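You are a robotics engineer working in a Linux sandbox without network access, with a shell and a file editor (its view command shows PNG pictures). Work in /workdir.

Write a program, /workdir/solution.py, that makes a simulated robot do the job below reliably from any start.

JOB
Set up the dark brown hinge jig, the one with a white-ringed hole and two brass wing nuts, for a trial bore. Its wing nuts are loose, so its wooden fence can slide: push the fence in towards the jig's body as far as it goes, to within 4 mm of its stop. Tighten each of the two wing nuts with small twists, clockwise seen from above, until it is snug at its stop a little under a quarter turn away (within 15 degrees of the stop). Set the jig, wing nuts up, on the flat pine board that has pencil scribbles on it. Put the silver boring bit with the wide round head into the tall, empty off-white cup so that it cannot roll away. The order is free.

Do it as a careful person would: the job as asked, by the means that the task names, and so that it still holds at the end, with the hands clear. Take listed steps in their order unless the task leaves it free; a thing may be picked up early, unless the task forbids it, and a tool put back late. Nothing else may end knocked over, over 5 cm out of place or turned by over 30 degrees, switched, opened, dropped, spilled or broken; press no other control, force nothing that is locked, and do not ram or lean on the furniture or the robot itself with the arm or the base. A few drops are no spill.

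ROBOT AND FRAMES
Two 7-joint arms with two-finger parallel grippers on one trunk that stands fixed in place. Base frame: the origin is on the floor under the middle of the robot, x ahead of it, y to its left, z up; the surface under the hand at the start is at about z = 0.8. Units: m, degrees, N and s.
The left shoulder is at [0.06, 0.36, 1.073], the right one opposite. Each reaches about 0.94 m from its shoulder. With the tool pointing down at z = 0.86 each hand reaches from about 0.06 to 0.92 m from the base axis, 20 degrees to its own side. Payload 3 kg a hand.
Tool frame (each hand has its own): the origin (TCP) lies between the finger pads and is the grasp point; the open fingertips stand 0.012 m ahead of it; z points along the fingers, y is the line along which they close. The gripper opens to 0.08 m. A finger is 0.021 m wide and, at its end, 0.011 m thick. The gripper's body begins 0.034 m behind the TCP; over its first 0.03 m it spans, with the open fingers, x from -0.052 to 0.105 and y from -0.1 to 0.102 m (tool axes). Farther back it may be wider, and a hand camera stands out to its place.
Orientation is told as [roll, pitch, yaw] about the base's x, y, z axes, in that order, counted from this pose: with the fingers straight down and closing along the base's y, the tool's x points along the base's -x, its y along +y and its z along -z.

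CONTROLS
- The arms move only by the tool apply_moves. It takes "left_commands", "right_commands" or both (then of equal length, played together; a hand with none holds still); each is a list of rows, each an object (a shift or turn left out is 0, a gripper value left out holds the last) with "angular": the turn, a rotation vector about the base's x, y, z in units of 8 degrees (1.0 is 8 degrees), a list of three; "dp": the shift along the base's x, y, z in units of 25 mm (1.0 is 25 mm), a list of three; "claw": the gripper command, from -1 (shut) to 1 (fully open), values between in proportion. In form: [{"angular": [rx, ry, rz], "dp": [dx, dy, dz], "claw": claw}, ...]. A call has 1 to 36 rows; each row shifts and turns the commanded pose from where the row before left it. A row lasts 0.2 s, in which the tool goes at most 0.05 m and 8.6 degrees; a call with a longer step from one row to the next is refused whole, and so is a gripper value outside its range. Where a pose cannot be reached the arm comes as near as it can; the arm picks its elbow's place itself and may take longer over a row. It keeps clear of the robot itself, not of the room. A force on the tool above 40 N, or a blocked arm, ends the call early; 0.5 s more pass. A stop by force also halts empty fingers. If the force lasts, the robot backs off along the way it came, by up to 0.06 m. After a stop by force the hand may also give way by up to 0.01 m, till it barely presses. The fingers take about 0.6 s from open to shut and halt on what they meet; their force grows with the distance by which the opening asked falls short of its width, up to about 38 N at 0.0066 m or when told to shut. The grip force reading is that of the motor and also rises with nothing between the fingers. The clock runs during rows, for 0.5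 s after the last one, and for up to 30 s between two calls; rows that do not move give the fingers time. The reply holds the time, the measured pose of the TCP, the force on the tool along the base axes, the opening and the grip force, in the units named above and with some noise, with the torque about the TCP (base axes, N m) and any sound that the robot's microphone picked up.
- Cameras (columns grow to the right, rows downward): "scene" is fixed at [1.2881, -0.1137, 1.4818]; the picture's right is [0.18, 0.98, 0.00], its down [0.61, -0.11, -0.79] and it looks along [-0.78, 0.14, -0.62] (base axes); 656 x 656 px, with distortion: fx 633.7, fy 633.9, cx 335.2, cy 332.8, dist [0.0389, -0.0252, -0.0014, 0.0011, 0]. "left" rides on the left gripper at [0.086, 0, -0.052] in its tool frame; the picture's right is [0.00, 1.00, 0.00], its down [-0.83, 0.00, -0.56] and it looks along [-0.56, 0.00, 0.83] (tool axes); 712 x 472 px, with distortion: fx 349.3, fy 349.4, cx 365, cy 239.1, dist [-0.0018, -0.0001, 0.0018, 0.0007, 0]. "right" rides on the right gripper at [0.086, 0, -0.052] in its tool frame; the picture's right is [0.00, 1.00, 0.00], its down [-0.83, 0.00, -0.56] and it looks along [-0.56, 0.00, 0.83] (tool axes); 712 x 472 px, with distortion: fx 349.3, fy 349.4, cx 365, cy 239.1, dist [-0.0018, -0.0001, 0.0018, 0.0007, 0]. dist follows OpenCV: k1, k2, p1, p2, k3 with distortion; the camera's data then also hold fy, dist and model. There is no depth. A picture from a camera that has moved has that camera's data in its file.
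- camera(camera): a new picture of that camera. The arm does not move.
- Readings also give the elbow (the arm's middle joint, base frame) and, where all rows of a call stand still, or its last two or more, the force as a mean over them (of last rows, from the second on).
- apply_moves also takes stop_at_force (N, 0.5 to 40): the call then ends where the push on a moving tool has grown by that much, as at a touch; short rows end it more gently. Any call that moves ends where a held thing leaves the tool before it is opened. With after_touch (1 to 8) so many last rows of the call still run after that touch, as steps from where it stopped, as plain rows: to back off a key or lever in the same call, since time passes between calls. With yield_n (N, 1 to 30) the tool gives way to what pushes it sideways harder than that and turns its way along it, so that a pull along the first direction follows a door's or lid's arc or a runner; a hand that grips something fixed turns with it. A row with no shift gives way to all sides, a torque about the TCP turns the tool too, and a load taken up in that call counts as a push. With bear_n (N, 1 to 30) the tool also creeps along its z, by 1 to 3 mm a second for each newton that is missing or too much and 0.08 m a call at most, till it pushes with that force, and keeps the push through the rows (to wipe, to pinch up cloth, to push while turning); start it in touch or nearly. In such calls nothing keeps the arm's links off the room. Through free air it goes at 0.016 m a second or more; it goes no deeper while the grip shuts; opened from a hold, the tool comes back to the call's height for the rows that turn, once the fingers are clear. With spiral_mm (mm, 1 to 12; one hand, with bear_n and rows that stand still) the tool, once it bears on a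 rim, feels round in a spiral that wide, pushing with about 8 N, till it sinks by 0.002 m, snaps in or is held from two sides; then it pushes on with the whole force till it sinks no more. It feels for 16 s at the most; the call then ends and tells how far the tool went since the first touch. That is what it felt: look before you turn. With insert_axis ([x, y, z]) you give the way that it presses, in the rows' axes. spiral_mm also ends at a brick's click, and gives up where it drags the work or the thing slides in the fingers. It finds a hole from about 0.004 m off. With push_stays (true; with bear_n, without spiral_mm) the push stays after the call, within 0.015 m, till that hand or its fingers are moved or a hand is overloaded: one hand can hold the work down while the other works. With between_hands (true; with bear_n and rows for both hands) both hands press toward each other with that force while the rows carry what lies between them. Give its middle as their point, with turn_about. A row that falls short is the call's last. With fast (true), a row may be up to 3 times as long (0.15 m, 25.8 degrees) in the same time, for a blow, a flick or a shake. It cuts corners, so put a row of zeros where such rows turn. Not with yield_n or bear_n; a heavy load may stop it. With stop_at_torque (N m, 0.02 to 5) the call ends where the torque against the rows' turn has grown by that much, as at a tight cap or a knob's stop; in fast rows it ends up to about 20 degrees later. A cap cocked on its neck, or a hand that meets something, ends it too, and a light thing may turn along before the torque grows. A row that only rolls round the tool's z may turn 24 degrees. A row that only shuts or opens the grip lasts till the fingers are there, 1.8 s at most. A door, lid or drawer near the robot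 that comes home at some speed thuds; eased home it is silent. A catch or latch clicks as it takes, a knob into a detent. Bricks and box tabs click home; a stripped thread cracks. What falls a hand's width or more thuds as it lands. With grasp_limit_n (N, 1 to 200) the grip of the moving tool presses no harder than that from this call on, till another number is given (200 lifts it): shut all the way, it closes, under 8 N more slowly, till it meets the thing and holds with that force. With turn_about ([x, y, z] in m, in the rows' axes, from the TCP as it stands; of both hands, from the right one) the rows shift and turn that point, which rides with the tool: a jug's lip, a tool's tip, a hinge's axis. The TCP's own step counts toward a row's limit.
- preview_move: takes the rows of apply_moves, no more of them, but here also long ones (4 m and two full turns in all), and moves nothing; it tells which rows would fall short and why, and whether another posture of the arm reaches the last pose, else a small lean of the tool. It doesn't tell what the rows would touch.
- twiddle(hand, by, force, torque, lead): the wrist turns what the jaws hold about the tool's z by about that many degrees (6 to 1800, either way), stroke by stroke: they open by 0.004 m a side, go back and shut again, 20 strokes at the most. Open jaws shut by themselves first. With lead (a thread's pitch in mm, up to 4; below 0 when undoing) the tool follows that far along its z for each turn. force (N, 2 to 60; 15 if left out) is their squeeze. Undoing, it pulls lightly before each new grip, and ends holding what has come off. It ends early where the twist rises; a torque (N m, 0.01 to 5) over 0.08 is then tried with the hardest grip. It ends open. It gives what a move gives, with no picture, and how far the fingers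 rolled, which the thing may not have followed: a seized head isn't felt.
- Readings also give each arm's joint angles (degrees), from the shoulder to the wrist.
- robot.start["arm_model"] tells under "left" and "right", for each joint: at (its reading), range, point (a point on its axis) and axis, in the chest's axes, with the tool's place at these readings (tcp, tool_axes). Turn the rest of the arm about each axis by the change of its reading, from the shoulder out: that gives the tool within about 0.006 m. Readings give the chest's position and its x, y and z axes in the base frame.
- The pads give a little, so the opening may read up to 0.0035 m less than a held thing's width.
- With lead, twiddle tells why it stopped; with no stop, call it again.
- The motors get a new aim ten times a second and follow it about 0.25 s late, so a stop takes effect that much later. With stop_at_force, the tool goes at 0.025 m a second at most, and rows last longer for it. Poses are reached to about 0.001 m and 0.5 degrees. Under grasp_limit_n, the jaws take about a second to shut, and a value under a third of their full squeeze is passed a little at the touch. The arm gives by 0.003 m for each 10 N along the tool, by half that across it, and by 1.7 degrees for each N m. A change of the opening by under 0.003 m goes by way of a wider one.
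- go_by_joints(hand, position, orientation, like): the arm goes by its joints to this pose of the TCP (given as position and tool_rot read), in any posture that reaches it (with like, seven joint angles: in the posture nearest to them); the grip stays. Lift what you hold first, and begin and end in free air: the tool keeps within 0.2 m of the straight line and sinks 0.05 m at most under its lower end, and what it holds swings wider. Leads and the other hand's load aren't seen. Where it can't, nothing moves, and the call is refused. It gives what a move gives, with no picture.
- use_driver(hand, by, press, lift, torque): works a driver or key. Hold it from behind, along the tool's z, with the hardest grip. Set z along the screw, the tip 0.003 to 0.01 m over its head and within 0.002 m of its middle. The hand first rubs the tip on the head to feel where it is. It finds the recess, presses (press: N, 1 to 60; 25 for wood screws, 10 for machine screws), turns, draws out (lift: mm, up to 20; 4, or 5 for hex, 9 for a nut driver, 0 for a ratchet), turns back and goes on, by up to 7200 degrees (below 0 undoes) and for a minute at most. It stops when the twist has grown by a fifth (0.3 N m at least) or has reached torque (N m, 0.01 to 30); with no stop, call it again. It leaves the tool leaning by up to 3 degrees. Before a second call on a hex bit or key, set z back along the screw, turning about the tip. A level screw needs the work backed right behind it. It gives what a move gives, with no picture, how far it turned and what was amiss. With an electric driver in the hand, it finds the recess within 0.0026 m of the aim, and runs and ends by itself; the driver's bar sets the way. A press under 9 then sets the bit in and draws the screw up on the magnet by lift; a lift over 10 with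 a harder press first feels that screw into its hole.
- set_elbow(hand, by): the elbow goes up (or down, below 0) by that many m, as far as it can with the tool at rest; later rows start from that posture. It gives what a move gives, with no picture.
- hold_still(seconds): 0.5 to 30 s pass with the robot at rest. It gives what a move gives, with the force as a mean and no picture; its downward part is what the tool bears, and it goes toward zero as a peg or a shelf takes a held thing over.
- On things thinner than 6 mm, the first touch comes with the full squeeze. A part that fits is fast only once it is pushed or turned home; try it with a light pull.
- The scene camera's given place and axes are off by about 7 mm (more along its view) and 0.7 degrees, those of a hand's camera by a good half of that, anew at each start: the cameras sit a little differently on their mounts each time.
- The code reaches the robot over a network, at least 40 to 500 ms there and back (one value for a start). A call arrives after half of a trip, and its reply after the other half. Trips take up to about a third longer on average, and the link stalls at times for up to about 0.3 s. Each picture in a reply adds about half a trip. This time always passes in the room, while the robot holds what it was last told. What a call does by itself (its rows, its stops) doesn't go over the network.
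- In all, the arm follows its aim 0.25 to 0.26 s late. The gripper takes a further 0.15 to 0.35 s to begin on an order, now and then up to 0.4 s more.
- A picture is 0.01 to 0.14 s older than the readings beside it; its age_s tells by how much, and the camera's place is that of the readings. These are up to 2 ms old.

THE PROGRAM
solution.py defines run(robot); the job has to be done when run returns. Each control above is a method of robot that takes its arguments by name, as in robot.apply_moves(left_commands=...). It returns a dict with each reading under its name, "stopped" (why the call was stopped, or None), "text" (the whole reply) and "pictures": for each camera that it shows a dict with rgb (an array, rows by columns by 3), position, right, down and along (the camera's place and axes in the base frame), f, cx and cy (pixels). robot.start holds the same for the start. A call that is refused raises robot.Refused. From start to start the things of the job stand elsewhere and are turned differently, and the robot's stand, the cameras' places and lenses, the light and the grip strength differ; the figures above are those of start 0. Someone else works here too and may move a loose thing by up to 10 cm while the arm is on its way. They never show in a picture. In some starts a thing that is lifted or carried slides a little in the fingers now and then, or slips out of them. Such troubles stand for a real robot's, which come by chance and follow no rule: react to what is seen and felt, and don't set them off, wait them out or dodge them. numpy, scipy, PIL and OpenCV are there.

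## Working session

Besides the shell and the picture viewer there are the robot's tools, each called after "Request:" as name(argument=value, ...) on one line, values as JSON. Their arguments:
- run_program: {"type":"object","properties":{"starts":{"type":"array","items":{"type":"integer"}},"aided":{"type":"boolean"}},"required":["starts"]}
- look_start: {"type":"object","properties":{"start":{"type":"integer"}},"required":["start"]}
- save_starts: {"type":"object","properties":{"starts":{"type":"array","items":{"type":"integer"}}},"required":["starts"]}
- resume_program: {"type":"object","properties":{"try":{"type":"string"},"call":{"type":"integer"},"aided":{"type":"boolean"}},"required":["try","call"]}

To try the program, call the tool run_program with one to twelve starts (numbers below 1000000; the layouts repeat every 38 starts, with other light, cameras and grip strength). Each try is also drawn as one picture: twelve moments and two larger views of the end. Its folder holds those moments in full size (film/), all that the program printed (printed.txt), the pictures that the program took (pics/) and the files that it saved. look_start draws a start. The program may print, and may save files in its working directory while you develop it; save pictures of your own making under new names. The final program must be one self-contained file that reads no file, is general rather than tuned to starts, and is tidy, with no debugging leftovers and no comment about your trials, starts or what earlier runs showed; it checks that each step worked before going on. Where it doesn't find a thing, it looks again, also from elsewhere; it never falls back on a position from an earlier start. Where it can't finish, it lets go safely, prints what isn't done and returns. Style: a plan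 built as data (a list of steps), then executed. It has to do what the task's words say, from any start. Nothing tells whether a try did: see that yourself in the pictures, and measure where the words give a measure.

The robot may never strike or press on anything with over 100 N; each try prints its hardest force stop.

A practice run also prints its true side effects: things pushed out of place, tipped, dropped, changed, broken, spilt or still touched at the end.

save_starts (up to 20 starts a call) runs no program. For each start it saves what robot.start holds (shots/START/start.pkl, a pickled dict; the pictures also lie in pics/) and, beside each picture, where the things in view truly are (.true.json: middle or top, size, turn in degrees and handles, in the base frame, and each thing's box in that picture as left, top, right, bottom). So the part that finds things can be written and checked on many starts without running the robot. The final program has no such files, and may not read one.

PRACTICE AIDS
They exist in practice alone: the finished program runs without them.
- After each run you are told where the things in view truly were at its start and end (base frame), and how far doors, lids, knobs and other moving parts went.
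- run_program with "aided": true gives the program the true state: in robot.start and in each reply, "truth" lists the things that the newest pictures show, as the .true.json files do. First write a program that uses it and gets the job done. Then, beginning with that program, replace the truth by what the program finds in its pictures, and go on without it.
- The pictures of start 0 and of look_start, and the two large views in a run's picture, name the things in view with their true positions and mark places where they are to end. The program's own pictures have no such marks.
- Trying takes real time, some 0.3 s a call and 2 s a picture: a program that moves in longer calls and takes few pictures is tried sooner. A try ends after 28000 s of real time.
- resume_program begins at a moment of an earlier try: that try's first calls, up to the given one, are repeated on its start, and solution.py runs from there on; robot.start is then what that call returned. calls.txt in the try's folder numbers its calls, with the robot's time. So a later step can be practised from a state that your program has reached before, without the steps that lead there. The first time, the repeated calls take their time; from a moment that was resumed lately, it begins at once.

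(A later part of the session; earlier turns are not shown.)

```bash
cd /workdir; cat src/a_*.py src/b_*.py src/c_*.py
```

```text
"""Sets up the hinge jig for a trial bore and puts the boring bit into the cup.

The hand cameras find the things by their edges and measure a height map of the bench. Every grasp and path is
chosen against that map and the arms' reach. PLAN, at the end of the file, lists the steps and their checks.
A pose of a thing is [x, y, z, yaw, pitch, roll]; a pose of a hand is a place and a rotation matrix.
"""
import itertools
from collections import Counter, namedtuple
from functools import partial

import cv2
import numpy as np
from scipy import fft
from scipy.optimize import least_squares
from scipy.spatial.transform import Rotation

TABLE = 0.8
BOARD_TOP = TABLE + 0.019
CUP_RIM = TABLE + 0.09
TRAVEL = 0.97  # a hand moves freely from this height on
UP = np.array([0.0, 0.0, 1.0])
LEVEL = np.array([1.0, 1.0, 0.0])

FINGERS_DOWN = np.diag([-1.0, 1.0, -1.0])
FINGERTIP, WRIST = 0.012, 0.207  # how far they are ahead of the TCP and behind it
CAMERA_AT = np.array([0.086, 0.0, -0.052])
SIGHT = np.array([-0.438, 0.0, 0.899])  # from the camera to the middle of what the fingers leave in view
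CAMERA_AXES = np.array([[0.0, 1.0, 0.0], [-0.8266, 0.0, -0.5628], [-0.5628, 0.0, 0.8266]])


class Trouble(Exception):
    """An action did not go as expected."""


class Mishap(Trouble):
    """A thing slipped or was moved, which may be no fault of the way that was chosen."""


class Touch(Trouble):
    """A hand met something that the height map does not show."""


class Refusal(Trouble):
    """The robot would not make a move."""


class Missing(Trouble):
    """A thing was not found, however it was looked for."""


# ---------------------------------------------------------------------------------------------------- geometry

def turn(yaw, pitch=0.0, roll=0.0):
    angles = np.stack(np.broadcast_arrays(yaw, pitch, roll), -1)
    return Rotation.from_euler("ZYX", angles, degrees=True).as_matrix()


def tool(yaw, pitch=0.0, roll=0.0):
    return turn(yaw, pitch, roll) @ FINGERS_DOWN


def angles_of(rot):
    """Yaw, pitch and roll of a hand."""
    return Rotation.from_matrix(rot @ FINGERS_DOWN).as_euler("ZYX", degrees=True)


def frame(pose):
    return turn(*pose[3:])


def placed(points, pose):
    """Points of a thing, from its own frame into the base frame."""
    return np.asarray(points) @ frame(pose).T + pose[:3]


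def carried(points, places, rots):
    """The same points in many poses at once."""
    return points @ np.swapaxes(rots, -1, -2) + places[..., None, :]


def at_height(place, z):
    return place[..., :3] * LEVEL + np.multiply.outer(z, UP)


def wrap(angle, period=360.0):
    return (angle + period / 2) % period - period / 2


def unit(vectors):
    return vectors / (np.linalg.norm(vectors, axis=-1, keepdims=True) + 1e-9)


def apart(a, b):
    """The level distance between two places."""
    return np.linalg.norm(a[..., :2] - b[..., :2], axis=-1)


def mesh(*ranges):
    """Every combination of the given values, one to a row."""
    return np.array(list(itertools.product(*ranges)), float)


def sheet(x0, x1, y0, y1, z, step=0.014):
    """Points that cover a level rectangle."""
    return mesh(np.linspace(x0, x1, int((x1 - x0) / step) + 2), np.linspace(y0, y1, int((y1 - y0) / step) + 2), [z])


def gripper_shape(opening):
    """Points on the gripper's underside, in the tool frame."""
    fingers = [(x, side * (opening / 2 + y), z) for x in (-0.009, 0.009) for side in (-1, 1)
               for y, z in ((0.0, FINGERTIP), (0.011, FINGERTIP), (0.022, -0.007), (0.028, -0.028))]
    return np.vstack([fingers, sheet(-0.03, 0.03, -0.101, 0.101, -0.034), sheet(-0.052, 0.105, -0.022, 0.022, -0.034)])


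# -------------------------------------------------------------------------------------------------------- arms

class Chain:
    """Kinematics of one arm, for many poses at once. Joint angles are in radians."""

    REST = np.radians([0, 10, 0, 110, 0, 65, -45])
    SWUNG = np.radians([-60, 0, 75, 0, 55, 0, 0])
    FOLDED = np.radians([0, -35, 0, 50, 0, -30, 0])
    PARKED = np.radians([-3, -31, -41, 130, -20, 76, 11])  # the hand out to the side, the shoulder facing ahead

    def __init__(self, model, chest, chest_axes):
        axes = np.array(chest_axes).T
        self.at = np.radians(model["at"])
        self.low = np.radians(model["range"])[:, 0] + np.radians([6, 12, 6, 30, 6, 6, 6])
        self.high = np.radians(model["range"])[:, 1] - np.radians([6, 12, 6, 2, 6, 6, 6])
        self.points = np.array(model["point"]) @ axes.T + chest
        self.axes = unit(np.array(model["axis"]) @ axes.T)
        self.tcp = axes @ model["tcp"] + chest
        self.tool_axes = Rotation.from_matrix(axes @ np.array(model["tool_axes"]).T).as_matrix()
        self.shoulder = self.points[0]
        self.sense = np.sign(self.axes[0, 2])

    def forward(self, joints):
        rot, shift = np.tile(np.eye(3), (len(joints), 1, 1)), np.zeros((len(joints), 3))
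        points, axes = [], []
        for j in range(7):
            points.append(rot @ self.points[j] + shift)
            axes.append(rot @ self.axes[j])
            cross = np.cross(np.eye(3), self.axes[j])
            angle = (joints[:, j] - self.at[j])[:, None, None]
            rot = rot @ (np.eye(3) + np.sin(angle) * cross + (1 - np.cos(angle)) * (cross @ cross))
            shift = points[-1] - rot @ self.points[j]
        return rot @ self.tcp + shift, rot @ self.tool_axes, np.stack(points, 1), np.stack(axes, 1)

    def solve(self, places, rots, joints):
        """Joint angles for the poses, starting from the given ones, and which of the poses they reach."""
        joints = np.clip(joints, self.low, self.high)
        for _ in range(35):
            tcp, rot, points, axes = self.forward(joints)
            error = np.hstack([places - tcp, 0.3 * Rotation.from_matrix(rots @ rot.transpose(0, 2, 1)).as_rotvec()])
            if np.abs(error).max() < 3e-4:
                break
            rates = np.concatenate([np.cross(axes, tcp[:, None] - points), 0.3 * axes], 2)
            pull = (rates @ error[..., None])[..., 0]
            rates *= ~((joints <= self.low) & (pull < 0) | (joints >= self.high) & (pull > 0))[..., None]
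            step = (rates @ np.linalg.solve(rates.transpose(0, 2, 1) @ rates + 2e-4 * np.eye(6), error[..., None]))[..., 0]
            joints = np.clip(joints + step / np.maximum(1, np.abs(step).max(1, keepdims=True) / 0.3), self.low, self.high)
        return joints, (np.linalg.norm(error, axis=1) < 0.0015) & (points[:, 3, 2] > self.shoulder[2] - 0.02)

    def postures(self, places, rots):
        """Like solve, from a plain posture; the elbow swings aside only where the hand is close to the shoulder."""
        bearing = np.arctan2(places[:, 1] - self.shoulder[1], places[:, 0] - self.shoulder[0])
        yaw = np.arctan2(-rots[:, 1, 0] - rots[:, 0, 1], rots[:, 1, 1] - rots[:, 0, 0])
        plain = np.tile(self.REST, (len(rots), 1))
        plain[:, 0] = self.sense * bearing
        plain[:, 6] += wrap(self.sense * (bearing - yaw) - self.REST[6], 2 * np.pi)
        joints, ok = self.solve(places, rots, plain)
        for swing in (-1, 1):
            todo = ~ok & (apart(places, self.shoulder) < 0.45)
            if todo.any():
                joints[todo], ok[todo] = self.solve(places[todo], rots[todo], plain[todo] + self.FOLDED + swing * self.SWUNG)
        return joints, ok

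    def strain(self, joints, places, rots):
        """How awkward each posture is: a swung elbow, joints near their limits, or the hand close to a shoulder."""
        room = np.minimum(joints - self.low, self.high - joints)
        cramp = np.maximum(0.31 - np.linalg.norm(places - WRIST * rots[:, :, 2] - self.shoulder, axis=1), 0)
        ends = carried(np.array([(0.105, 0, -0.05), (0, 0.1, -0.05), (0, -0.1, -0.05)]), places, rots)
        cramp += np.maximum(0.215 - apart(np.abs(ends), np.abs(self.shoulder)).min(1), 0)
        return 0.5 * np.abs(joints[:, 2]) + 3 * np.maximum(0.2 - room, 0).sum(1) + 100 * cramp


# A thing in a hand: the fingers' opening, and its origin, axes and outer points in the tool frame.
Load = namedtuple("Load", "thing width offset axes points")


class Arm:
    """One arm with its gripper and camera, and its latest readings."""

    def __init__(self, robot, hand):
        start = robot.start
        self.robot, self.hand = robot, hand
        self.side = 1 if hand == "left" else -1
        self.chain = Chain(start["arm_model"][hand], np.array(start["chest position"]), start["chest axes"])
        self.mount = np.zeros(6)  # how far the camera sits off its given place and axes
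        self.load = None
        self.aim = None  # the commanded pose; rows count from it
        self.read(start)

    def read(self, reply):
        self.place = np.array(reply[self.hand + "_position"])
        self.rot = tool(*reply[self.hand + "_tool_rot"][::-1])
        self.joints = np.radians(reply[self.hand + "_joint angles"])
        self.opening = reply[self.hand + "_opening"]
        self.stopped = reply.get("stopped")
        if (self.stopped or self.aim is None or np.linalg.norm(self.aim[0] - self.place) > 0.005
                or np.abs(self.aim[1] - self.rot).max() > 0.03):
            self.aim = self.place, self.rot

    def holds(self):
        return self.load is not None and self.opening > self.load.width - 0.005

    def effort(self, *poses, from_here=False):
        """For many ways at once: the joints at the first pose, and how awkward it is to go through the poses in turn."""
        count = max(max(place.size // 3, rot.size // 9) for place, rot in poses)
        joints, postures, costs = np.tile(self.joints, (count, 1)), [], np.zeros(count)
        for place, rot in poses:
            pose = np.broadcast_to(place, (count, 3)), np.broadcast_to(rot, (count, 3, 3))
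            joints, ok = self.chain.solve(*pose, joints) if postures or from_here else self.chain.postures(*pose)
            postures.append(joints)
            costs = np.maximum(costs, np.where(ok, self.chain.strain(joints, *pose), np.inf))
        return postures[0], costs + 0.03 * np.abs(postures[0] - self.joints).sum(1)

    def call(self, control, **arguments):
        try:
            self.read(control(**arguments))
        except self.robot.Refused as refusal:
            self.aim = self.place, self.rot
            raise Refusal(f"the {self.hand} arm refused a move ({refusal})") from None
        if self.load and not self.holds():
            raise Mishap(f"{self.load.thing.name} slipped out of the {self.hand} hand")
        if self.stopped and "left the tool" in self.stopped and f"{self.hand} hand" not in self.stopped:
            raise Mishap("the other hand lost what it held")

    def play(self, rows, **options):
        for first in range(0, len(rows), 36):
            self.call(self.robot.apply_moves, **{self.hand + "_commands": rows[first:first + 36]}, **options)
            if self.stopped:
                break

    def glide(self, *poses, pace=0.02, swing=7.0, **options):
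        """Straight lines through the poses, at most pace metres and swing degrees a row."""
        rows = []
        for place, rot in poses:
            shift, spin = place - self.aim[0], Rotation.from_matrix(rot @ self.aim[1].T).as_rotvec(degrees=True)
            count = int(max(np.linalg.norm(shift) / pace, np.linalg.norm(spin) / swing)) + 1
            rows += [{"dp": (shift / count / 0.025).tolist(), "angular": (spin / count / 8).tolist()}] * count
            self.aim = place, rot
        self.play(rows, **options)

    def move(self, *poses):
        """A glide through free air that has to arrive."""
        self.glide(*poses)
        self.expect(poses[-1][0], 0.008)

    def feel(self, place, rot, force):
        """A slow glide that ends at the first touch. Returns how far it fell short."""
        self.glide((place, rot), pace=0.005, swing=2.5, stop_at_force=force)
        return np.linalg.norm(self.place - place)

    def creep(self, place, rot, force=6):
        """A slow glide that may meet nothing until just before its end."""
        if self.feel(place, rot, force) > 0.004:
            self.expect(place, 0.007)

    def expect(self, place, within):
        if self.stopped:
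            raise Touch(f"the {self.hand} hand was stopped on its way")
        if np.linalg.norm(self.place - place) > within:
            raise Trouble(f"the {self.hand} hand fell short on its way")

    def free_level(self):
        return TRAVEL + (0.06 if self.load else 0)

    def rise(self):
        if self.place[2] < self.free_level() - 0.01:
            self.glide((at_height(self.place, self.free_level()), self.rot))

    def jump(self, place, rot, like=None):
        """Goes by the joints to a pose in free air, in a posture like the given one; if need be by way of the middle."""
        self.rise()
        try:
            self.swing(place, rot, like)
        except Refusal:
            self.swing(np.array([0.5, 0.3 * self.side, 1.12]), tool(0))
            self.swing(place, rot, like)

    def swing(self, place, rot, like=None):
        like = self.effort((place, rot))[0][0] if like is None else like
        self.aim = place, rot
        self.call(self.robot.go_by_joints, hand=self.hand, position=place.tolist(),
                  orientation=angles_of(rot)[::-1].tolist(), like=np.degrees(like).tolist())
        self.expect(place, 0.006)

    def park(self):
        (place,), (rot,), _, _ = self.chain.forward(Chain.PARKED[None])
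        if np.linalg.norm(self.place - place) > 0.02:
            self.jump(place, rot, Chain.PARKED)

    def open(self, opening):
        self.load = None
        if abs(self.opening - opening) > 0.001:
            self.play([{"claw": min(opening, 0.08) / 0.04 - 1}])

    def shut(self, least, most, what):
        """Shuts the fingers, which have to come to rest at an opening between the two given."""
        self.play([{"claw": -1.0}])
        if not least <= self.opening <= most:
            raise Trouble(f"the fingers are {1000 * self.opening:.0f} mm apart, so they do not hold {what}")

    def take(self, thing, place, rot, points):
        """Notes that the fingers hold a thing whose origin and axes are as given."""
        offset, axes = self.rot.T @ (place - self.place), self.rot.T @ rot
        self.load = Load(thing, self.opening, offset, axes, points @ axes.T + offset)

    def let_go(self, play=0.006):
        """Opens the fingers by so much and draws them back."""
        self.open(self.opening + play)
        self.glide((self.place - 0.05 * self.rot[:, 2], self.rot), pace=0.008)
        self.rise()

    def picture(self):
        self.call(self.robot.hold_still, seconds=0.5)
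        return Picture(self.robot.camera(camera=self.hand)["pictures"][self.hand], self.mount, self.opening)

    def picture_from(self, place, rot, like=None):
        self.jump(place, rot, like)
        return self.picture()


# ---------------------------------------------------------------------------------------------------- pictures

def blur(image, sigma):
    return cv2.GaussianBlur(image, (0, 0), sigma)


def box(image, size):
    return cv2.blur(image, (size, size))


def disc(radius):
    return cv2.getStructuringElement(cv2.MORPH_ELLIPSE, (2 * radius + 1,) * 2)


def sample(layer, pixels):
    rows = pixels.reshape(-1, pixels.shape[-2], 2).astype(np.float32)
    values = cv2.remap(layer, rows, None, cv2.INTER_LINEAR) if len(rows) else np.zeros(0)
    return values.reshape(pixels.shape[:-1] + layer.shape[2:])


def edge_field(tones, clear, axes):
    """For each cell: the cosine and sine of twice the direction of the edge there, and the edge's strength."""
    du, dv = np.gradient(tones * np.float32([1, 2, 2]), axis=axes)
    uu, uv, vv = (du * du).sum(2), (du * dv).sum(2), (dv * dv).sum(2)
    scale = clear / (uu + vv + 12 * np.median((uu + vv)[clear] if clear.any() else 1) + 1e-9)
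    return np.dstack([(vv - uu) * scale, -2 * uv * scale, (uu + vv) * scale]).astype(np.float32)


class Grid:
    """Square cells on a level plane: rows run along the base's x, columns along its y."""

    def __init__(self, centre, half_x, half_y, cell):
        self.cell = cell
        self.shape = (2 * round(half_x / cell) + 1, 2 * round(half_y / cell) + 1)
        self.corner = np.array(centre[:2]) - cell * (np.array(self.shape) // 2)

    def places(self, cells, z):
        xy = self.corner + self.cell * np.asarray(cells)
        return np.concatenate([xy, np.full(xy.shape[:-1] + (1,), z)], -1)

    def plane(self):
        return self.places(np.moveaxis(np.indices(self.shape), 0, -1), TABLE)

    def index(self, places):
        cells = np.rint((places[..., :2] - self.corner) / self.cell).astype(int)
        return np.clip(cells[..., 0], 0, self.shape[0] - 1), np.clip(cells[..., 1], 0, self.shape[1] - 1)


WORKSPACE = Grid((0.62, -0.03), 0.46, 0.79, 0.003)


class Picture:
    """A hand camera's picture without its lens distortion.

    tones holds brightness, redness and yellowness as logarithms, measured from the picture's usual (the table's).
    clear is 1 where the picture shows the bench as it is now.
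    """

    def __init__(self, data, mount, opening):
        self.mount = mount
        self.lens = np.array([[data["f"], 0, data["cx"]], [0, data.get("fy", data["f"]), data["cy"]], [0, 0, 1]])
        self.place = np.array(data["position"], float)
        self.axes = Rotation.from_matrix(np.array([data["right"], data["down"], data["along"]]).T).as_matrix()
        rgb = np.ascontiguousarray(data["rgb"], np.uint8)
        maps = cv2.initUndistortRectifyMap(self.lens, np.array(data.get("dist", np.zeros(5)), float), None, self.lens,
                                           rgb.shape[1::-1], cv2.CV_32FC1)
        rgb = cv2.remap(rgb, *maps, cv2.INTER_CUBIC, borderMode=cv2.BORDER_REPLICATE).astype(np.float32) + 8
        self.clear = np.zeros(rgb.shape[:2], np.float32)
        self.clear[4:-4, 4:-4] = 1
        for side in (-1, 1):
            finger = [(x, side * (opening / 2 + y), z) for x in (-0.015, 0.015)
                      for y, z in ((-0.007, 0.018), (0.016, 0.018), (-0.007, -0.04), (0.034, -0.04))]
            pixels = (finger - CAMERA_AT) @ (self.lens @ CAMERA_AXES).T
            self.hide(pixels[:, :2] / pixels[:, 2:])
        red, green, blue = cv2.split(np.log(rgb))
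        soft = max(1, 0.28 / (self.place[2] - TABLE))
        tones = np.dstack([blur(np.log(rgb.mean(2)), 0.8 * soft), blur(red - green, 1.3 * soft), blur(green - blue, 1.3 * soft)])
        self.tones = tones - np.median(tones[::4, ::4][self.clear[::4, ::4] > 0], axis=0)
        self.edges = edge_field(self.tones, self.clear > 0, (1, 0))

    def hide(self, pixels):
        cv2.fillConvexPoly(self.clear, cv2.convexHull(np.clip(pixels, -5000, 5000).astype(np.int32)), 0)

    def pose(self, mount=None):
        mount = self.mount if mount is None else mount
        return self.place + self.axes @ mount[:3], self.axes @ Rotation.from_rotvec(mount[3:]).as_matrix()

    def project(self, places):
        place, axes = self.pose()
        seen = (places - place.astype(places.dtype)) @ (axes @ self.lens.T).astype(places.dtype)
        return seen[..., :2] / np.maximum(seen[..., 2:], 1e-3)

    def cast(self, pixels, mount=None):
        """Where the rays through these pixels meet the table."""
        place, axes = self.pose(mount)
        rays = np.c_[pixels, np.ones(len(pixels))] @ (axes @ np.linalg.inv(self.lens)).T
        return place + rays * ((TABLE - place[2]) / rays[:, 2:])

    def shows(self, places):
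        return sample(self.clear, self.project(np.atleast_2d(places))) > 0.99

    def edges_at(self, places, ways):
        """For each place: how well an edge there runs the given way, its strength, and whether it is in view."""
        pixels = self.project(places)
        u, v = np.moveaxis(unit(self.project(places + 0.002 * ways) - pixels), -1, 0)
        cosine, sine, strength = np.moveaxis(sample(self.edges, pixels), -1, 0)
        return cosine * (u * u - v * v) + sine * 2 * u * v, strength, sample(self.clear, pixels)

    def straight_edges(self):
        """The longer straight edges, each as the rays from the camera through its two ends to the table."""
        ends = cv2.createLineSegmentDetector().detect(np.uint8(np.clip(128 + 90 * self.tones[..., 0], 0, 255)))[0]
        ends = np.reshape([] if ends is None else ends, (-1, 2, 2))
        ends = ends[(apart(ends[:, 0], ends[:, 1]) > 16) & (sample(self.clear, ends).min(1) > 0.99)]
        return self.cast(ends.reshape(-1, 2)).reshape(-1, 2, 3) - self.pose()[0]

    def flat(self, layer, grid, z):
        """A layer of this picture as seen from above, were everything at the level z."""
        place, axes = self.pose()
        to_room = np.c_[[0, grid.cell, 0], [grid.cell, 0, 0], np.r_[grid.corner, z] - place]
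        return cv2.warpPerspective(layer, self.lens @ axes.T @ to_room, grid.shape[::-1],
                                   flags=cv2.INTER_LINEAR | cv2.WARP_INVERSE_MAP)

    def softened(self, grid):
        """The tones, blurred to suit the grid's cells, with clear as a fourth layer."""
        sigma = 0.33 * grid.cell * self.lens[0, 0] / (self.place[2] - TABLE)
        return np.dstack([blur(self.tones, sigma), cv2.erode(self.clear, disc(round(3 * sigma) + 1))])


def straight_lines(pictures):
    """The two ends of each line above the table that a straight edge in one picture and one in another could be."""
    views, lines = [(picture.pose()[0], picture.straight_edges()) for picture in pictures], [np.zeros((0, 2, 3))]
    for (eye, rays), (other_eye, others) in itertools.permutations(views, 2):
        normals = np.cross(others[:, 0], others[:, 1])
        reach = (normals @ (other_eye - eye))[:, None, None] / (np.einsum("mk,nek->mne", normals, rays) + 1e-12)
        m, n = np.nonzero((reach > 0.5).all(2) & (reach < 1.01).all(2))
        ends = eye + rays[n] * reach[m, n, :, None]
        middles = ends.mean(1) - other_eye
        lines.append(ends[(np.cross(others[m, 0], middles) * np.cross(middles, others[m, 1])).sum(1) > 0])
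    return np.concatenate(lines)


def table_matches(a, b):
    """Pixels of two pictures that show the same spots of the table's grain."""
    middle = np.array([[a.lens[0, 2], 200.0]])
    grid = Grid((a.cast(middle)[0] + b.cast(middle)[0]) / 2, 0.27, 0.33, 0.0012)
    half, reach, grains, both = 15, 16, [], np.ones(grid.shape, np.float32)
    for picture in (a, b):
        light = picture.flat(picture.tones, grid, TABLE)[..., 0]
        detail = light - blur(light, 3)
        grains.append(detail / np.sqrt(blur(detail * detail, 6) + 1e-5))
        both *= picture.flat(picture.clear, grid, TABLE)
    both = cv2.erode(both, np.ones((2 * half + 13,) * 2)) > 0.99
    spots, shifts, edge = [], [], half + reach
    for row, col in itertools.product(*(range(edge, size - edge, 27) for size in grid.shape)):
        if not both[row, col]:
            continue
        fit = cv2.matchTemplate(grains[1][row - edge:row + edge + 1, col - edge:col + edge + 1],
                                grains[0][row - half:row + half + 1, col - half:col + half + 1], cv2.TM_CCOEFF_NORMED)
        i, j = np.unravel_index(fit.argmax(), fit.shape)
        if min(i, j) > 0 and max(i, j) < 2 * reach:
            best, peaks = fit[i, j], ((i, fit[i - 1:i + 2, j].copy()), (j, fit[i, j - 1:j + 2].copy()))
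            fit[max(i - 3, 0):i + 4, max(j - 3, 0):j + 4] = 0
            if best > max(0.35, 1.4 * fit.max()):
                spots.append((row, col))
                shifts.append([k - reach + (v[0] - v[2]) / (2 * (v[0] + v[2] - 2 * v[1]) - 1e-9) for k, v in peaks])
    spots, shifts = np.reshape(spots, (-1, 2)), np.reshape(shifts, (-1, 2))
    return a.project(grid.places(spots, TABLE)), b.project(grid.places(spots + shifts, TABLE))


def fit_mount(pictures, mount):
    """The shift and turn of a hand camera under which its pictures agree on the table's grain."""
    matches = [(a, b, *table_matches(a, b)) for a, b in itertools.combinations(pictures, 2) if apart(a.place, b.place) < 0.45]
    spread = np.array([0.003] * 3 + [0.006] * 3)

    def misfit(guess):
        gaps = [(a.cast(one, guess) - b.cast(two, guess))[:, :2] for a, b, one, two in matches]
        return 1000 * np.concatenate(gaps + [np.zeros((0, 2))])

    for scale, power in ((4.0, 0.5), (1.5, 0.75), (0.6, 1), (0.5, 1)):
        weights = (1 + (misfit(mount) ** 2).sum(1, keepdims=True) / scale ** 2) ** -power
        mount = least_squares(lambda guess: np.r_[(weights * misfit(guess)).ravel(), guess / spread], mount, x_scale=spread).x
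    return mount
```

```bash
cd /workdir; cat src/d_*.py src/e_*.py
```

```text
# ------------------------------------------------------------------------------------------------------ things

def line(a, b, weight=1.0, facing=UP):
    """Short pieces of an edge given in millimetres: each has a place, a direction, a side it is seen from and a weight.

    A negative weight marks a spot that has to be free of edges.
    """
    a, b = np.array(a, float), np.array(b, float)
    length = np.linalg.norm(b - a)
    count = int(length / 3) + 1
    return [np.r_[(a + (b - a) * (k + 0.5) / count) / 1000, (b - a) / length, facing, weight] for k in range(count)]


def sides(corners):
    return zip(corners, corners[1:] + corners[:1])


def loop(corners, z, weight=1.0):
    return [piece for a, b in sides(corners) for piece in line((*a, z), (*b, z), weight)]


def block(corners, top):
    feet = [piece for a, b in sides(corners) for piece in line((*a, 0), (*b, 0), 0.5, (b[1] - a[1], a[0] - b[0], 0))]
    return loop(corners, top) + feet


def rectangle(x0, x1, y0, y1):
    return [(x0, y0), (x1, y0), (x1, y1), (x0, y1)]


def circle(radius, y=0.0):
    return [(radius * np.cos(a), y + radius * np.sin(a)) for a in np.radians(range(0, 360, 10))]


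def collar(x, radius, weight=1.0):
    return [piece for a, b in sides(circle(radius)) for piece in line((x, *a), (x, *b), weight, (1, 0, 0))]


# A thing rests with its origin at z and with a pitch; its plainest edges then lie at the given level.
# So many of the likeliest places are tried, as found by those edges or by the gleam of a shank.
Rest = namedtuple("Rest", "z pitch level yaws tries gleams", defaults=[3, False])
ANY_SLANT = Rest(None, None, None, None, 12)
# The mean tones at these points of a thing have to lie between low and high.
Patch = namedtuple("Patch", "points low high")
# Edges that tell a thing from its look-alikes, and the agreement that they have to reach.
Mark = namedtuple("Mark", "edges least")
# least is the agreement from which a thing counts as seen; tilt is how far to search when it may lie askew.
Thing = namedtuple("Thing", "name edges rests patches least tilt marks", defaults=[None, ()])

JIG = Thing(
    "the hinge jig",
    np.array(block([(-70, -39), (70, -39), (70, 25), (56, 39), (-56, 39), (-70, 25)], 24)
             + loop(circle(17.5, 3), 24, 1.5) + loop(circle(24, 3), 24, 2) + loop(rectangle(31, 61, 15, 27), 24, 2)),
    [Rest(z, 0, z + 0.024, range(0, 360, 4)) for z in (TABLE, BOARD_TOP)],
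    [Patch(sheet(-0.06, -0.03, 0.0, 0.025, 0.024), (-3, 0.04, -1), (0.3, 2, 1))], 0.33, (0.005, 5, 5))
BOARD = Thing(
    "the scribbled board", np.array(block(rectangle(-140, 140, -44.5, 44.5), 19)),
    [Rest(TABLE, 0, BOARD_TOP, range(0, 180, 2))],
    [Patch(sheet(-0.13, 0.13, -0.03, 0.03, 0.019), (-0.4, -0.1, -0.1), (3, 1, 1))], 0.35,
    marks=[Mark(np.array([piece for x in range(-110, 110) for piece in line((x, -12, 19), (x, 12, 19))]), -0.02)])
CUP = Thing(
    "the tall cup", np.array(loop(circle(40.5), 91) + loop(circle(37.5), 91)),
    [Rest(TABLE, 0, CUP_RIM, [0])],
    [Patch(np.c_[circle(39), [91] * 36] / 1000, (-0.3, -0.2, -0.2), (3, 0.2, 0.3))], 0.33)
# The bit's origin is where its head meets its shank, and its x runs up the shank.
SHANK = [piece for y in (-5, -2.5, 0, 2.5, 5) for piece in line((2, y, 0), (70, y, 0), max(abs(y) / 5, 0.5))]
HEAD = [piece for x in (-14, 0) for a, b in sides(circle(17.5))
        for piece in line((x, *a), (x, *b), 1.5, (1.25 * (x + 7), *a))]
BIT = Thing(
    "the boring bit",
    np.array(SHANK + HEAD + line((72, -4, 0), (72, 4, 0), 6)
             + [piece for y in (-5, 0, 5) for x in (-46, 76) for piece in line((x, y, 0), (x + 22, y, 0), -1.2)]
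             + [piece for y in (-22, 22) for piece in line((15, y, 0), (80, y, 0), -0.5)]),
    [Rest(z + 0.016, 9, z + 0.013, range(0, 360, 6), 10, True) for z in (TABLE, BOARD_TOP)],
    [Patch(sheet(0.0, 0.07, y, y, 0.0), (-0.9, -0.12, -0.15), (3, 0.12, 0.15)) for y in (-0.018, 0.0, 0.018)],
    0.19, (0.005, 6, 0), [Mark(np.array(SHANK), 0.29), Mark(np.array(HEAD), 0.08)])
PROPPED_BIT = BIT._replace(
    rests=[ANY_SLANT], least=0.215,
    patches=[Patch(sheet(0.0, 0.07, 0.0, 0.0, 0.0, 0.005), (-0.6, -0.06, -0.1), (3, 0.06, 0.07))])
# Stood on its head, the bit shows as two rings: the back of the head and the end of the shank.
STANDING_BIT = BIT._replace(
    edges=np.array(collar(0, 17.7) + collar(72.5, 4.8) + collar(0, 27, -0.4)),
    rests=[Rest(z + 0.0125, -90, z + 0.0125, [0], tries) for z, tries in ((TABLE, 60), (BOARD_TOP, 20))],
    patches=[Patch(sheet(-0.001, 0.0, -0.015, 0.015, 0.0, 0.003), (-1.2, -0.15, -0.2), (3, 0.15, 0.2))],
    least=0.26, tilt=None, marks=[Mark(np.array(collar(72.5, 4.8)), 0.2)])

FENCE = np.array(block(rectangle(-74, 74, -69, -49), 26))
BLADE = np.array(loop(rectangle(-17, 17, -2.3, 2.3), 43))
# A wing nut's pivot and the direction of its blade at the stop, in the jig's frame.
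Wing = namedtuple("Wing", "pivot stop")
WINGS = [Wing((-0.05, -0.019, 0.0), 20), Wing((0.05, -0.019, 0.0), -20)]


def outline(thing):
    return thing.edges[thing.edges[:, 9] > 0, :3]


def standing(pose):
    """Whether a bit in this pose stands on its head."""
    return pose[4] < -80


def jig_footprint(gap, z):
    return sheet(-0.074, 0.074, -0.069 - gap, 0.039, z)


def jig_bulk(gap):
    blades = [sheet(x - 0.012, x + 0.012, y - 0.012, y + 0.012, 0.043) for (x, y, _), _ in WINGS]
    return np.vstack([jig_footprint(gap, 0.0), jig_footprint(gap, 0.026)] + blades)


def agreement(edges, poses, pictures):
    """For each pose, how well the pictures show these edges there: 0 by chance, near 1 at best."""
    rots = turn(*poses[:, 3:].T).transpose(0, 2, 1)
    places, along, facing = (np.float32(edges[:, k:k + 3] @ rots) for k in (0, 3, 6))
    places += poses[:, None, :3]
    total = full = 0
    for picture in pictures:
        fit, strength, clear = picture.edges_at(places, along)
        weights = edges[:, 9] * clear * (((picture.place - places) * facing).sum(2) > 0)
        total = total + (weights * np.where(weights > 0, fit, strength)).sum(1)
        full = full + np.maximum(weights, 0).sum(1)
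    return total / (full + 0.3 * np.maximum(edges[:, 9], 0).sum())


def refine(thing, pose, pictures, rounds=14, tilt=(0, 0, 0)):
    """The pose near the given one that agrees best with the pictures, and its agreement."""
    dice, edges = np.random.default_rng(0), thing.edges
    spread = np.array([0.005, 0.005, tilt[0], 0.25 / np.abs(edges[:, 0]).max(), tilt[1], tilt[2]])
    for _ in range(rounds):
        poses = np.vstack([pose, pose + spread * dice.standard_normal((60, 6))])
        best = poses[np.argsort(-agreement(edges, poses, pictures))[:8]]
        spread = 0.55 * spread + 0.45 * np.sqrt(((best - pose) ** 2).mean(0))
        pose = best.mean(0)
    return pose, agreement(edges, pose[None], pictures)[0]


def tones_at(places, pictures):
    """The mean tones that the pictures show at each row of places."""
    places, total, count = np.float32(places), 0, 1e-6
    for picture in pictures:
        pixels = picture.project(places)
        clear = sample(picture.clear, pixels)[..., None]
        total, count = total + (clear * sample(picture.tones, pixels)).sum(-2), count + clear.sum(-2)
    return total / count


def coloured_like(thing, pose, pictures):
    tones = [tones_at(placed(patch.points, pose), pictures) for patch in thing.patches]
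    return all((patch.low <= tone).all() and (tone <= patch.high).all() for patch, tone in zip(thing.patches, tones))


def marked_like(thing, pose, pictures):
    return all(agreement(mark.edges, pose[None], pictures)[0] > mark.least for mark in thing.marks)


def from_above(pictures, grid, level, measure):
    """The mean over the pictures of a measure taken on their tones, were everything at that level."""
    total, count = 0, 0.5
    for picture in pictures:
        layers = picture.flat(picture.softened(grid), grid, level)
        clear = cv2.erode(layers[..., 3], disc(2)) > 0.99
        total, count = total + measure(layers[..., :3], clear), count + clear[..., None]
    return np.float32(total / count)


def outline_fits(thing, rest, pictures, grid):
    """For each yaw, a map of how well the thing's plainest edges fit with its origin in each cell."""
    size = [fft.next_fast_len(n + int(0.15 / grid.cell)) for n in grid.shape]
    spectrum = fft.rfft2(from_above(pictures, grid, rest.level, lambda *view: edge_field(*view, (0, 1))), size, (0, 1))
    edges = thing.edges[np.abs(rest.z + thing.edges[:, :3] @ turn(0, rest.pitch)[2] - rest.level) < 0.012]
    for yaw in rest.yaws:
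        cells = np.rint(edges[:, :3] @ turn(yaw, rest.pitch).T / grid.cell).astype(int)
        u, v, _ = turn(yaw, rest.pitch) @ edges[:, 3:6].T
        wanted, stencil = edges[:, 9] > 0, np.zeros(size + [3], np.float32)
        np.add.at(stencil, (-cells[:, 0], -cells[:, 1]), np.c_[(u * u - v * v) * wanted, 2 * u * v * wanted, ~wanted] * edges[:, 9:])
        yield yaw, fft.irfft2((spectrum * fft.rfft2(stencil, axes=(0, 1))).sum(2), size)[:grid.shape[0], :grid.shape[1]]


def gleam_fits(thing, rest, pictures, grid):
    """Like outline_fits, from the gleam along a shank: brighter than both its sides, and no longer than a shank."""
    light = from_above(pictures, grid, rest.level, lambda tones, clear: tones[..., :1] * clear[..., None])[..., 0]
    busy = blur(np.abs(light - blur(light, 0.008 / grid.cell)), 0.006 / grid.cell)

    def shifted(image, yaw, x, y):
        row, col, _ = turn(yaw) @ (x, y, 0) / grid.cell
        return cv2.warpAffine(image, np.array([[1, 0, -col], [0, 1, -row]]), grid.shape[::-1])

    for yaw in rest.yaws:
        stroke = sum(shifted(light, yaw, x, 0) for x in np.linspace(-0.012, 0.012, 7)) / 7
        gleam = stroke - np.maximum(shifted(stroke, yaw, 0, 0.0055), shifted(stroke, yaw, 0, -0.0055))
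        along = [shifted(gleam, yaw, x, 0) for x in (0.022, 0.055, -0.036, 0.09)]
        around = sum(shifted(busy, yaw, x, y) for x, y in ((0.05, 0.026), (0.05, -0.026), (0.098, 0), (-0.04, 0))) / 4
        yield yaw, (np.minimum(*along[:2]) - np.maximum(np.maximum(*along[2:]), 0)) / (0.02 + around)


def slanted_sightings(thing, pictures):
    """Rough poses of a bit at any slant, the likeliest first: wherever a straight edge could belong to its shank."""
    ends = straight_lines(pictures)
    lengths = np.linalg.norm(ends[:, 1] - ends[:, 0], axis=1)
    ends = ends[(lengths > 0.025) & (lengths < 0.08) & (ends[..., 2].min(1) < TABLE + 0.06)]
    necks, tips = np.concatenate([ends, ends[:, ::-1]]).swapaxes(0, 1)
    ways = unit(tips - necks)
    angles = np.degrees([np.arctan2(ways[:, 1], ways[:, 0]), -np.arcsin(ways[:, 2]), np.zeros(len(ways))]).T
    poses = np.vstack([np.c_[necks - 0.004 * ways, angles], np.c_[tips - 0.071 * ways, angles]])
    scores = [agreement(thing.edges[::3], poses[k:k + 5000], pictures) for k in range(0, len(poses), 5000)]
    poses = poses[np.argsort(-np.concatenate(scores + [[]]))[:400]]
    return poses[np.sort(np.unique(poses // (0.015, 0.015, 0.03, 45, 90, 1), axis=0, return_index=True)[1])]


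def sightings(thing, rest, pictures, grid):
    """Rough poses of the thing in one way of resting, the likeliest first."""
    if rest is ANY_SLANT:
        return slanted_sightings(thing, pictures)
    best, best_yaw = np.full(grid.shape, -np.inf), np.zeros(grid.shape)
    for yaw, fit in (gleam_fits if rest.gleams else outline_fits)(thing, rest, pictures, grid):
        best_yaw[fit > best] = yaw
        best = np.maximum(best, fit)
    peaks = np.argwhere(best == cv2.dilate(best, disc(5)))
    peaks = peaks[np.argsort(-best[tuple(peaks.T)])[:80]]
    return [np.r_[grid.places(peak, rest.z), best_yaw[tuple(peak)], rest.pitch, 0] for peak in peaks]


def candidates(thing, pictures, grid):
    """Forms and poses in which the pictures may show the thing, each with its agreement as a share of the least."""
    found = []
    for form in [BIT, PROPPED_BIT, STANDING_BIT] if thing is BIT else [thing]:
        for rest in form.rests:
            rough = (pose for pose in sightings(form, rest, pictures, grid) if coloured_like(form, pose, pictures))
            for pose in itertools.islice(rough, rest.tries):
                views = [picture for picture in pictures if picture.shows(placed(outline(form), pose)).any()]
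                if len(views) < min(2, len(pictures)):
                    continue
                pose, score = refine(form, pose, views, 16, form.tilt) if rest is ANY_SLANT else refine(form, pose, views, 8)
                if marked_like(form, pose, views) and coloured_like(form, pose, views):
                    found.append((form, pose, score / form.least))
    return sorted(found, key=lambda one: -one[2])


def recognise(thing, pictures, near):
    """The thing's pose if the pictures show it about that place, else None."""
    for form, rough, _ in candidates(thing, pictures, Grid(near, 0.2, 0.2, 0.002))[:2]:
        # Either rim of the bit's head can pass for the other, so the bit is also tried a head's thickness off.
        offsets = (-0.014, 0, 0.014) if form is BIT else [0]
        starts = [np.r_[at_height(placed((offset, 0, 0), rough), rough[2]), rough[3:]] for offset in offsets]
        pose, score = max((refine(form, start, pictures) for start in starts), key=lambda fit: fit[1])
        if form.tilt:
            tilted, better = refine(form, pose, pictures, 20, form.tilt)
            if better > score + 0.07:
                pose, score = tilted, better
        if score > form.least and marked_like(form, pose, pictures):
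            return pose
    return None


def fence_gap(pose, pictures):
    """How far the fence stands out from its stop."""
    gaps = np.arange(0.0, 0.022, 0.0005)
    poses = np.array([np.r_[placed((0, -gap, 0), pose), pose[3:]] for gap in gaps])
    return gaps[agreement(FENCE, poses, pictures).argmax()]


def wing_slack(wing, pose, pictures):
    """How many degrees a wing nut is short of its stop, from its blade's edges and yellow brass."""
    slacks = np.arange(-20.0, 100.0)
    poses = np.array([np.r_[placed(wing.pivot, pose), pose[3] + wing.stop + slack, 0, 0] for slack in slacks])
    blade = mesh(np.outer((-1, 1), (0.01, 0.012, 0.014, 0.016)).ravel(), [0], (0.037, 0.04, 0.0425))
    _, red, yellow = tones_at([placed(blade, one) for one in poses], pictures).T
    return slacks[(agreement(BLADE, poses, pictures) + 2 * (yellow - red)).argmax()]


def clutter_in_cup(pose, pictures):
    """The strength of the edges on as much of the cup's bottom as is in view; an empty cup is smooth there."""
    bottom, strengths = placed(sheet(-0.016, 0.016, -0.016, 0.016, 0.005, 0.001), pose), []
    for picture in pictures:
        at_rim = bottom + (picture.place - bottom) * (CUP_RIM - TABLE) / (picture.place[2] - TABLE)
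        strengths += list(sample(picture.edges, picture.project(bottom))[apart(at_rim, pose) < 0.031, 2])
    return sum(strengths) / (len(strengths) + 50)


# ------------------------------------------------------------------------------------------------------ relief

def smoothed(costs, jump, step):
    """Sums the costs of each level along rows and columns, with a price on each change of level."""
    total = np.zeros_like(costs)
    for lines, out in ((costs, total), (costs.swapaxes(0, 1), total.swapaxes(0, 1))):
        for order in (range(len(lines)), reversed(range(len(lines)))):
            run = np.zeros_like(lines[0])
            for i in order:
                best = np.minimum(run, jump)
                best[:, 1:] = np.minimum(best[:, 1:], run[:, :-1] + step)
                best[:, :-1] = np.minimum(best[:, :-1], run[:, 1:] + step)
                run = lines[i] + best
                run -= run.min(1, keepdims=True)
                out[i] += run
    return total


def stamped(points, reach):
    """A map of the highest of the points within so many cells."""
    tops = np.zeros(WORKSPACE.shape, np.float32)
    np.maximum.at(tops, WORKSPACE.index(points), points[:, 2])
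    return cv2.dilate(tops, disc(reach))


def jutting_bars(pictures, heights):
    """Points on level bars that stand out from something tall; they have too little texture for anything but edges."""
    starts, ends = straight_lines(pictures).swapaxes(0, 1)
    level = (np.abs(starts - ends)[:, 2] < 0.005) & (apart(starts, ends) > 0.03)
    points = np.linspace(starts, ends, 30, axis=1)[level & (np.abs(starts[:, 2] - TABLE - 0.073) < 0.027)]
    solid = cv2.dilate(cv2.medianBlur(heights, 5), disc(3))
    points = points[(np.abs(solid[WORKSPACE.index(points)] - points[..., 2]) < 0.012).any(1)]
    total, count = 0, 2
    for picture in pictures:
        fit, _, clear = picture.edges_at(points, unit(points[:, -1:] - points[:, :1]))
        total, count = total + (fit * clear).mean(1), count + clear.mean(1)
    return points[total / count > 0.42].reshape(-1, 3)


def measure_heights(pictures):
    """For each cell of the workspace, the level at which the pictures agree best; 0 beyond the table's edge."""
    levels, costs = np.float32(TABLE + np.arange(0, 0.108, 0.004)), []
    views = [picture.softened(WORKSPACE) for picture in pictures]
    for z in levels:
        sums = np.zeros((5,) + WORKSPACE.shape, np.float32)
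        for picture, layers in zip(pictures, views):
            light, red, yellow, clear = cv2.split(picture.flat(layers, WORKSPACE, z))
            clear, detail = np.float32(clear > 0.99), light - box(light, 5)
            grain, tone = clear * detail / np.sqrt(box(detail * detail, 5) + 1e-4), clear * (light + 2 * (red + yellow))
            for total, part in zip(sums, (clear, grain, grain * grain, tone, tone * tone)):
                total += part
        count, grains, grain_squares, tones, tone_squares = sums
        agree = box(grains * grains - grain_squares, 5) / (box(count * (count - 1), 5) + 2)
        differ = np.sqrt(np.maximum(tone_squares - tones * tones / np.maximum(count, 1), 0) / np.maximum(count - 1, 1))
        costs.append(np.where(count > 1, 0.7 * np.minimum(box(differ, 3), 0.6) - agree, 0.14))
    costs[0] -= 0.05
    heights = levels[smoothed(np.dstack(costs), 1.2, 0.2).argmin(2)]
    bare = np.uint8((heights == levels[0]) & (box(costs[0], 5) < -0.3))
    bare = cv2.morphologyEx(bare, cv2.MORPH_OPEN, disc(4), borderType=cv2.BORDER_CONSTANT, borderValue=0)
    bare[len(bare) // 3:] = 1
    table = cv2.fillConvexPoly(np.zeros_like(bare), cv2.convexHull(cv2.findNonZero(bare)), 1)
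    return np.maximum(heights, stamped(jutting_bars(pictures, heights), 1)) * cv2.erode(table, disc(5))


class Relief:
    """The obstacles on the bench: the measured heights, less the thing at these points that is being worked on.

    A peak that lies wholly on that thing's rim is taken for a part of it.
    wide adds a berth of so many cells all round, and some on top of whatever is tall enough to carry parts too thin to be measured.
    """

    def __init__(self, heights, own, berth):
        self.tight = np.where(heights <= stamped(own, 5) + 0.012, np.minimum(heights, np.float32(TABLE)), heights)
        self.tight = cv2.medianBlur(self.tight, 3)
        _, peaks = cv2.connectedComponents(np.uint8(self.tight > TABLE + 0.03))
        self.tight[~np.isin(peaks, peaks[stamped(own, 9) == 0])] = TABLE
        raised = np.where(self.tight > TABLE + 0.03, np.maximum(self.tight + 0.008, TABLE + 0.068), self.tight)
        self.wide = cv2.dilate(raised, disc(berth))

    def hits(self, points):
        """How many points of each set run into something."""
        return (self.tight[WORKSPACE.index(points)] > points[..., 2]).sum(-1)

    def clash(self, points):
        """Like hits, and near misses count a little."""
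        return self.hits(points) + 0.1 * (self.wide[WORKSPACE.index(points)] > points[..., 2]).sum(-1)

    def uneven(self, places, half):
        """How much of the square round each place is anything but bare table."""
        cells = WORKSPACE.index(places[:, None] + sheet(-half, half, -half, half, 0.0))
        return (np.abs(self.tight[cells] - TABLE) > 0.006).mean(-1)

    def needs(self, points):
        """By how much each set of points has to be raised to clear everything."""
        return (self.wide[WORKSPACE.index(points)] - points[..., 2]).max(-1)
```

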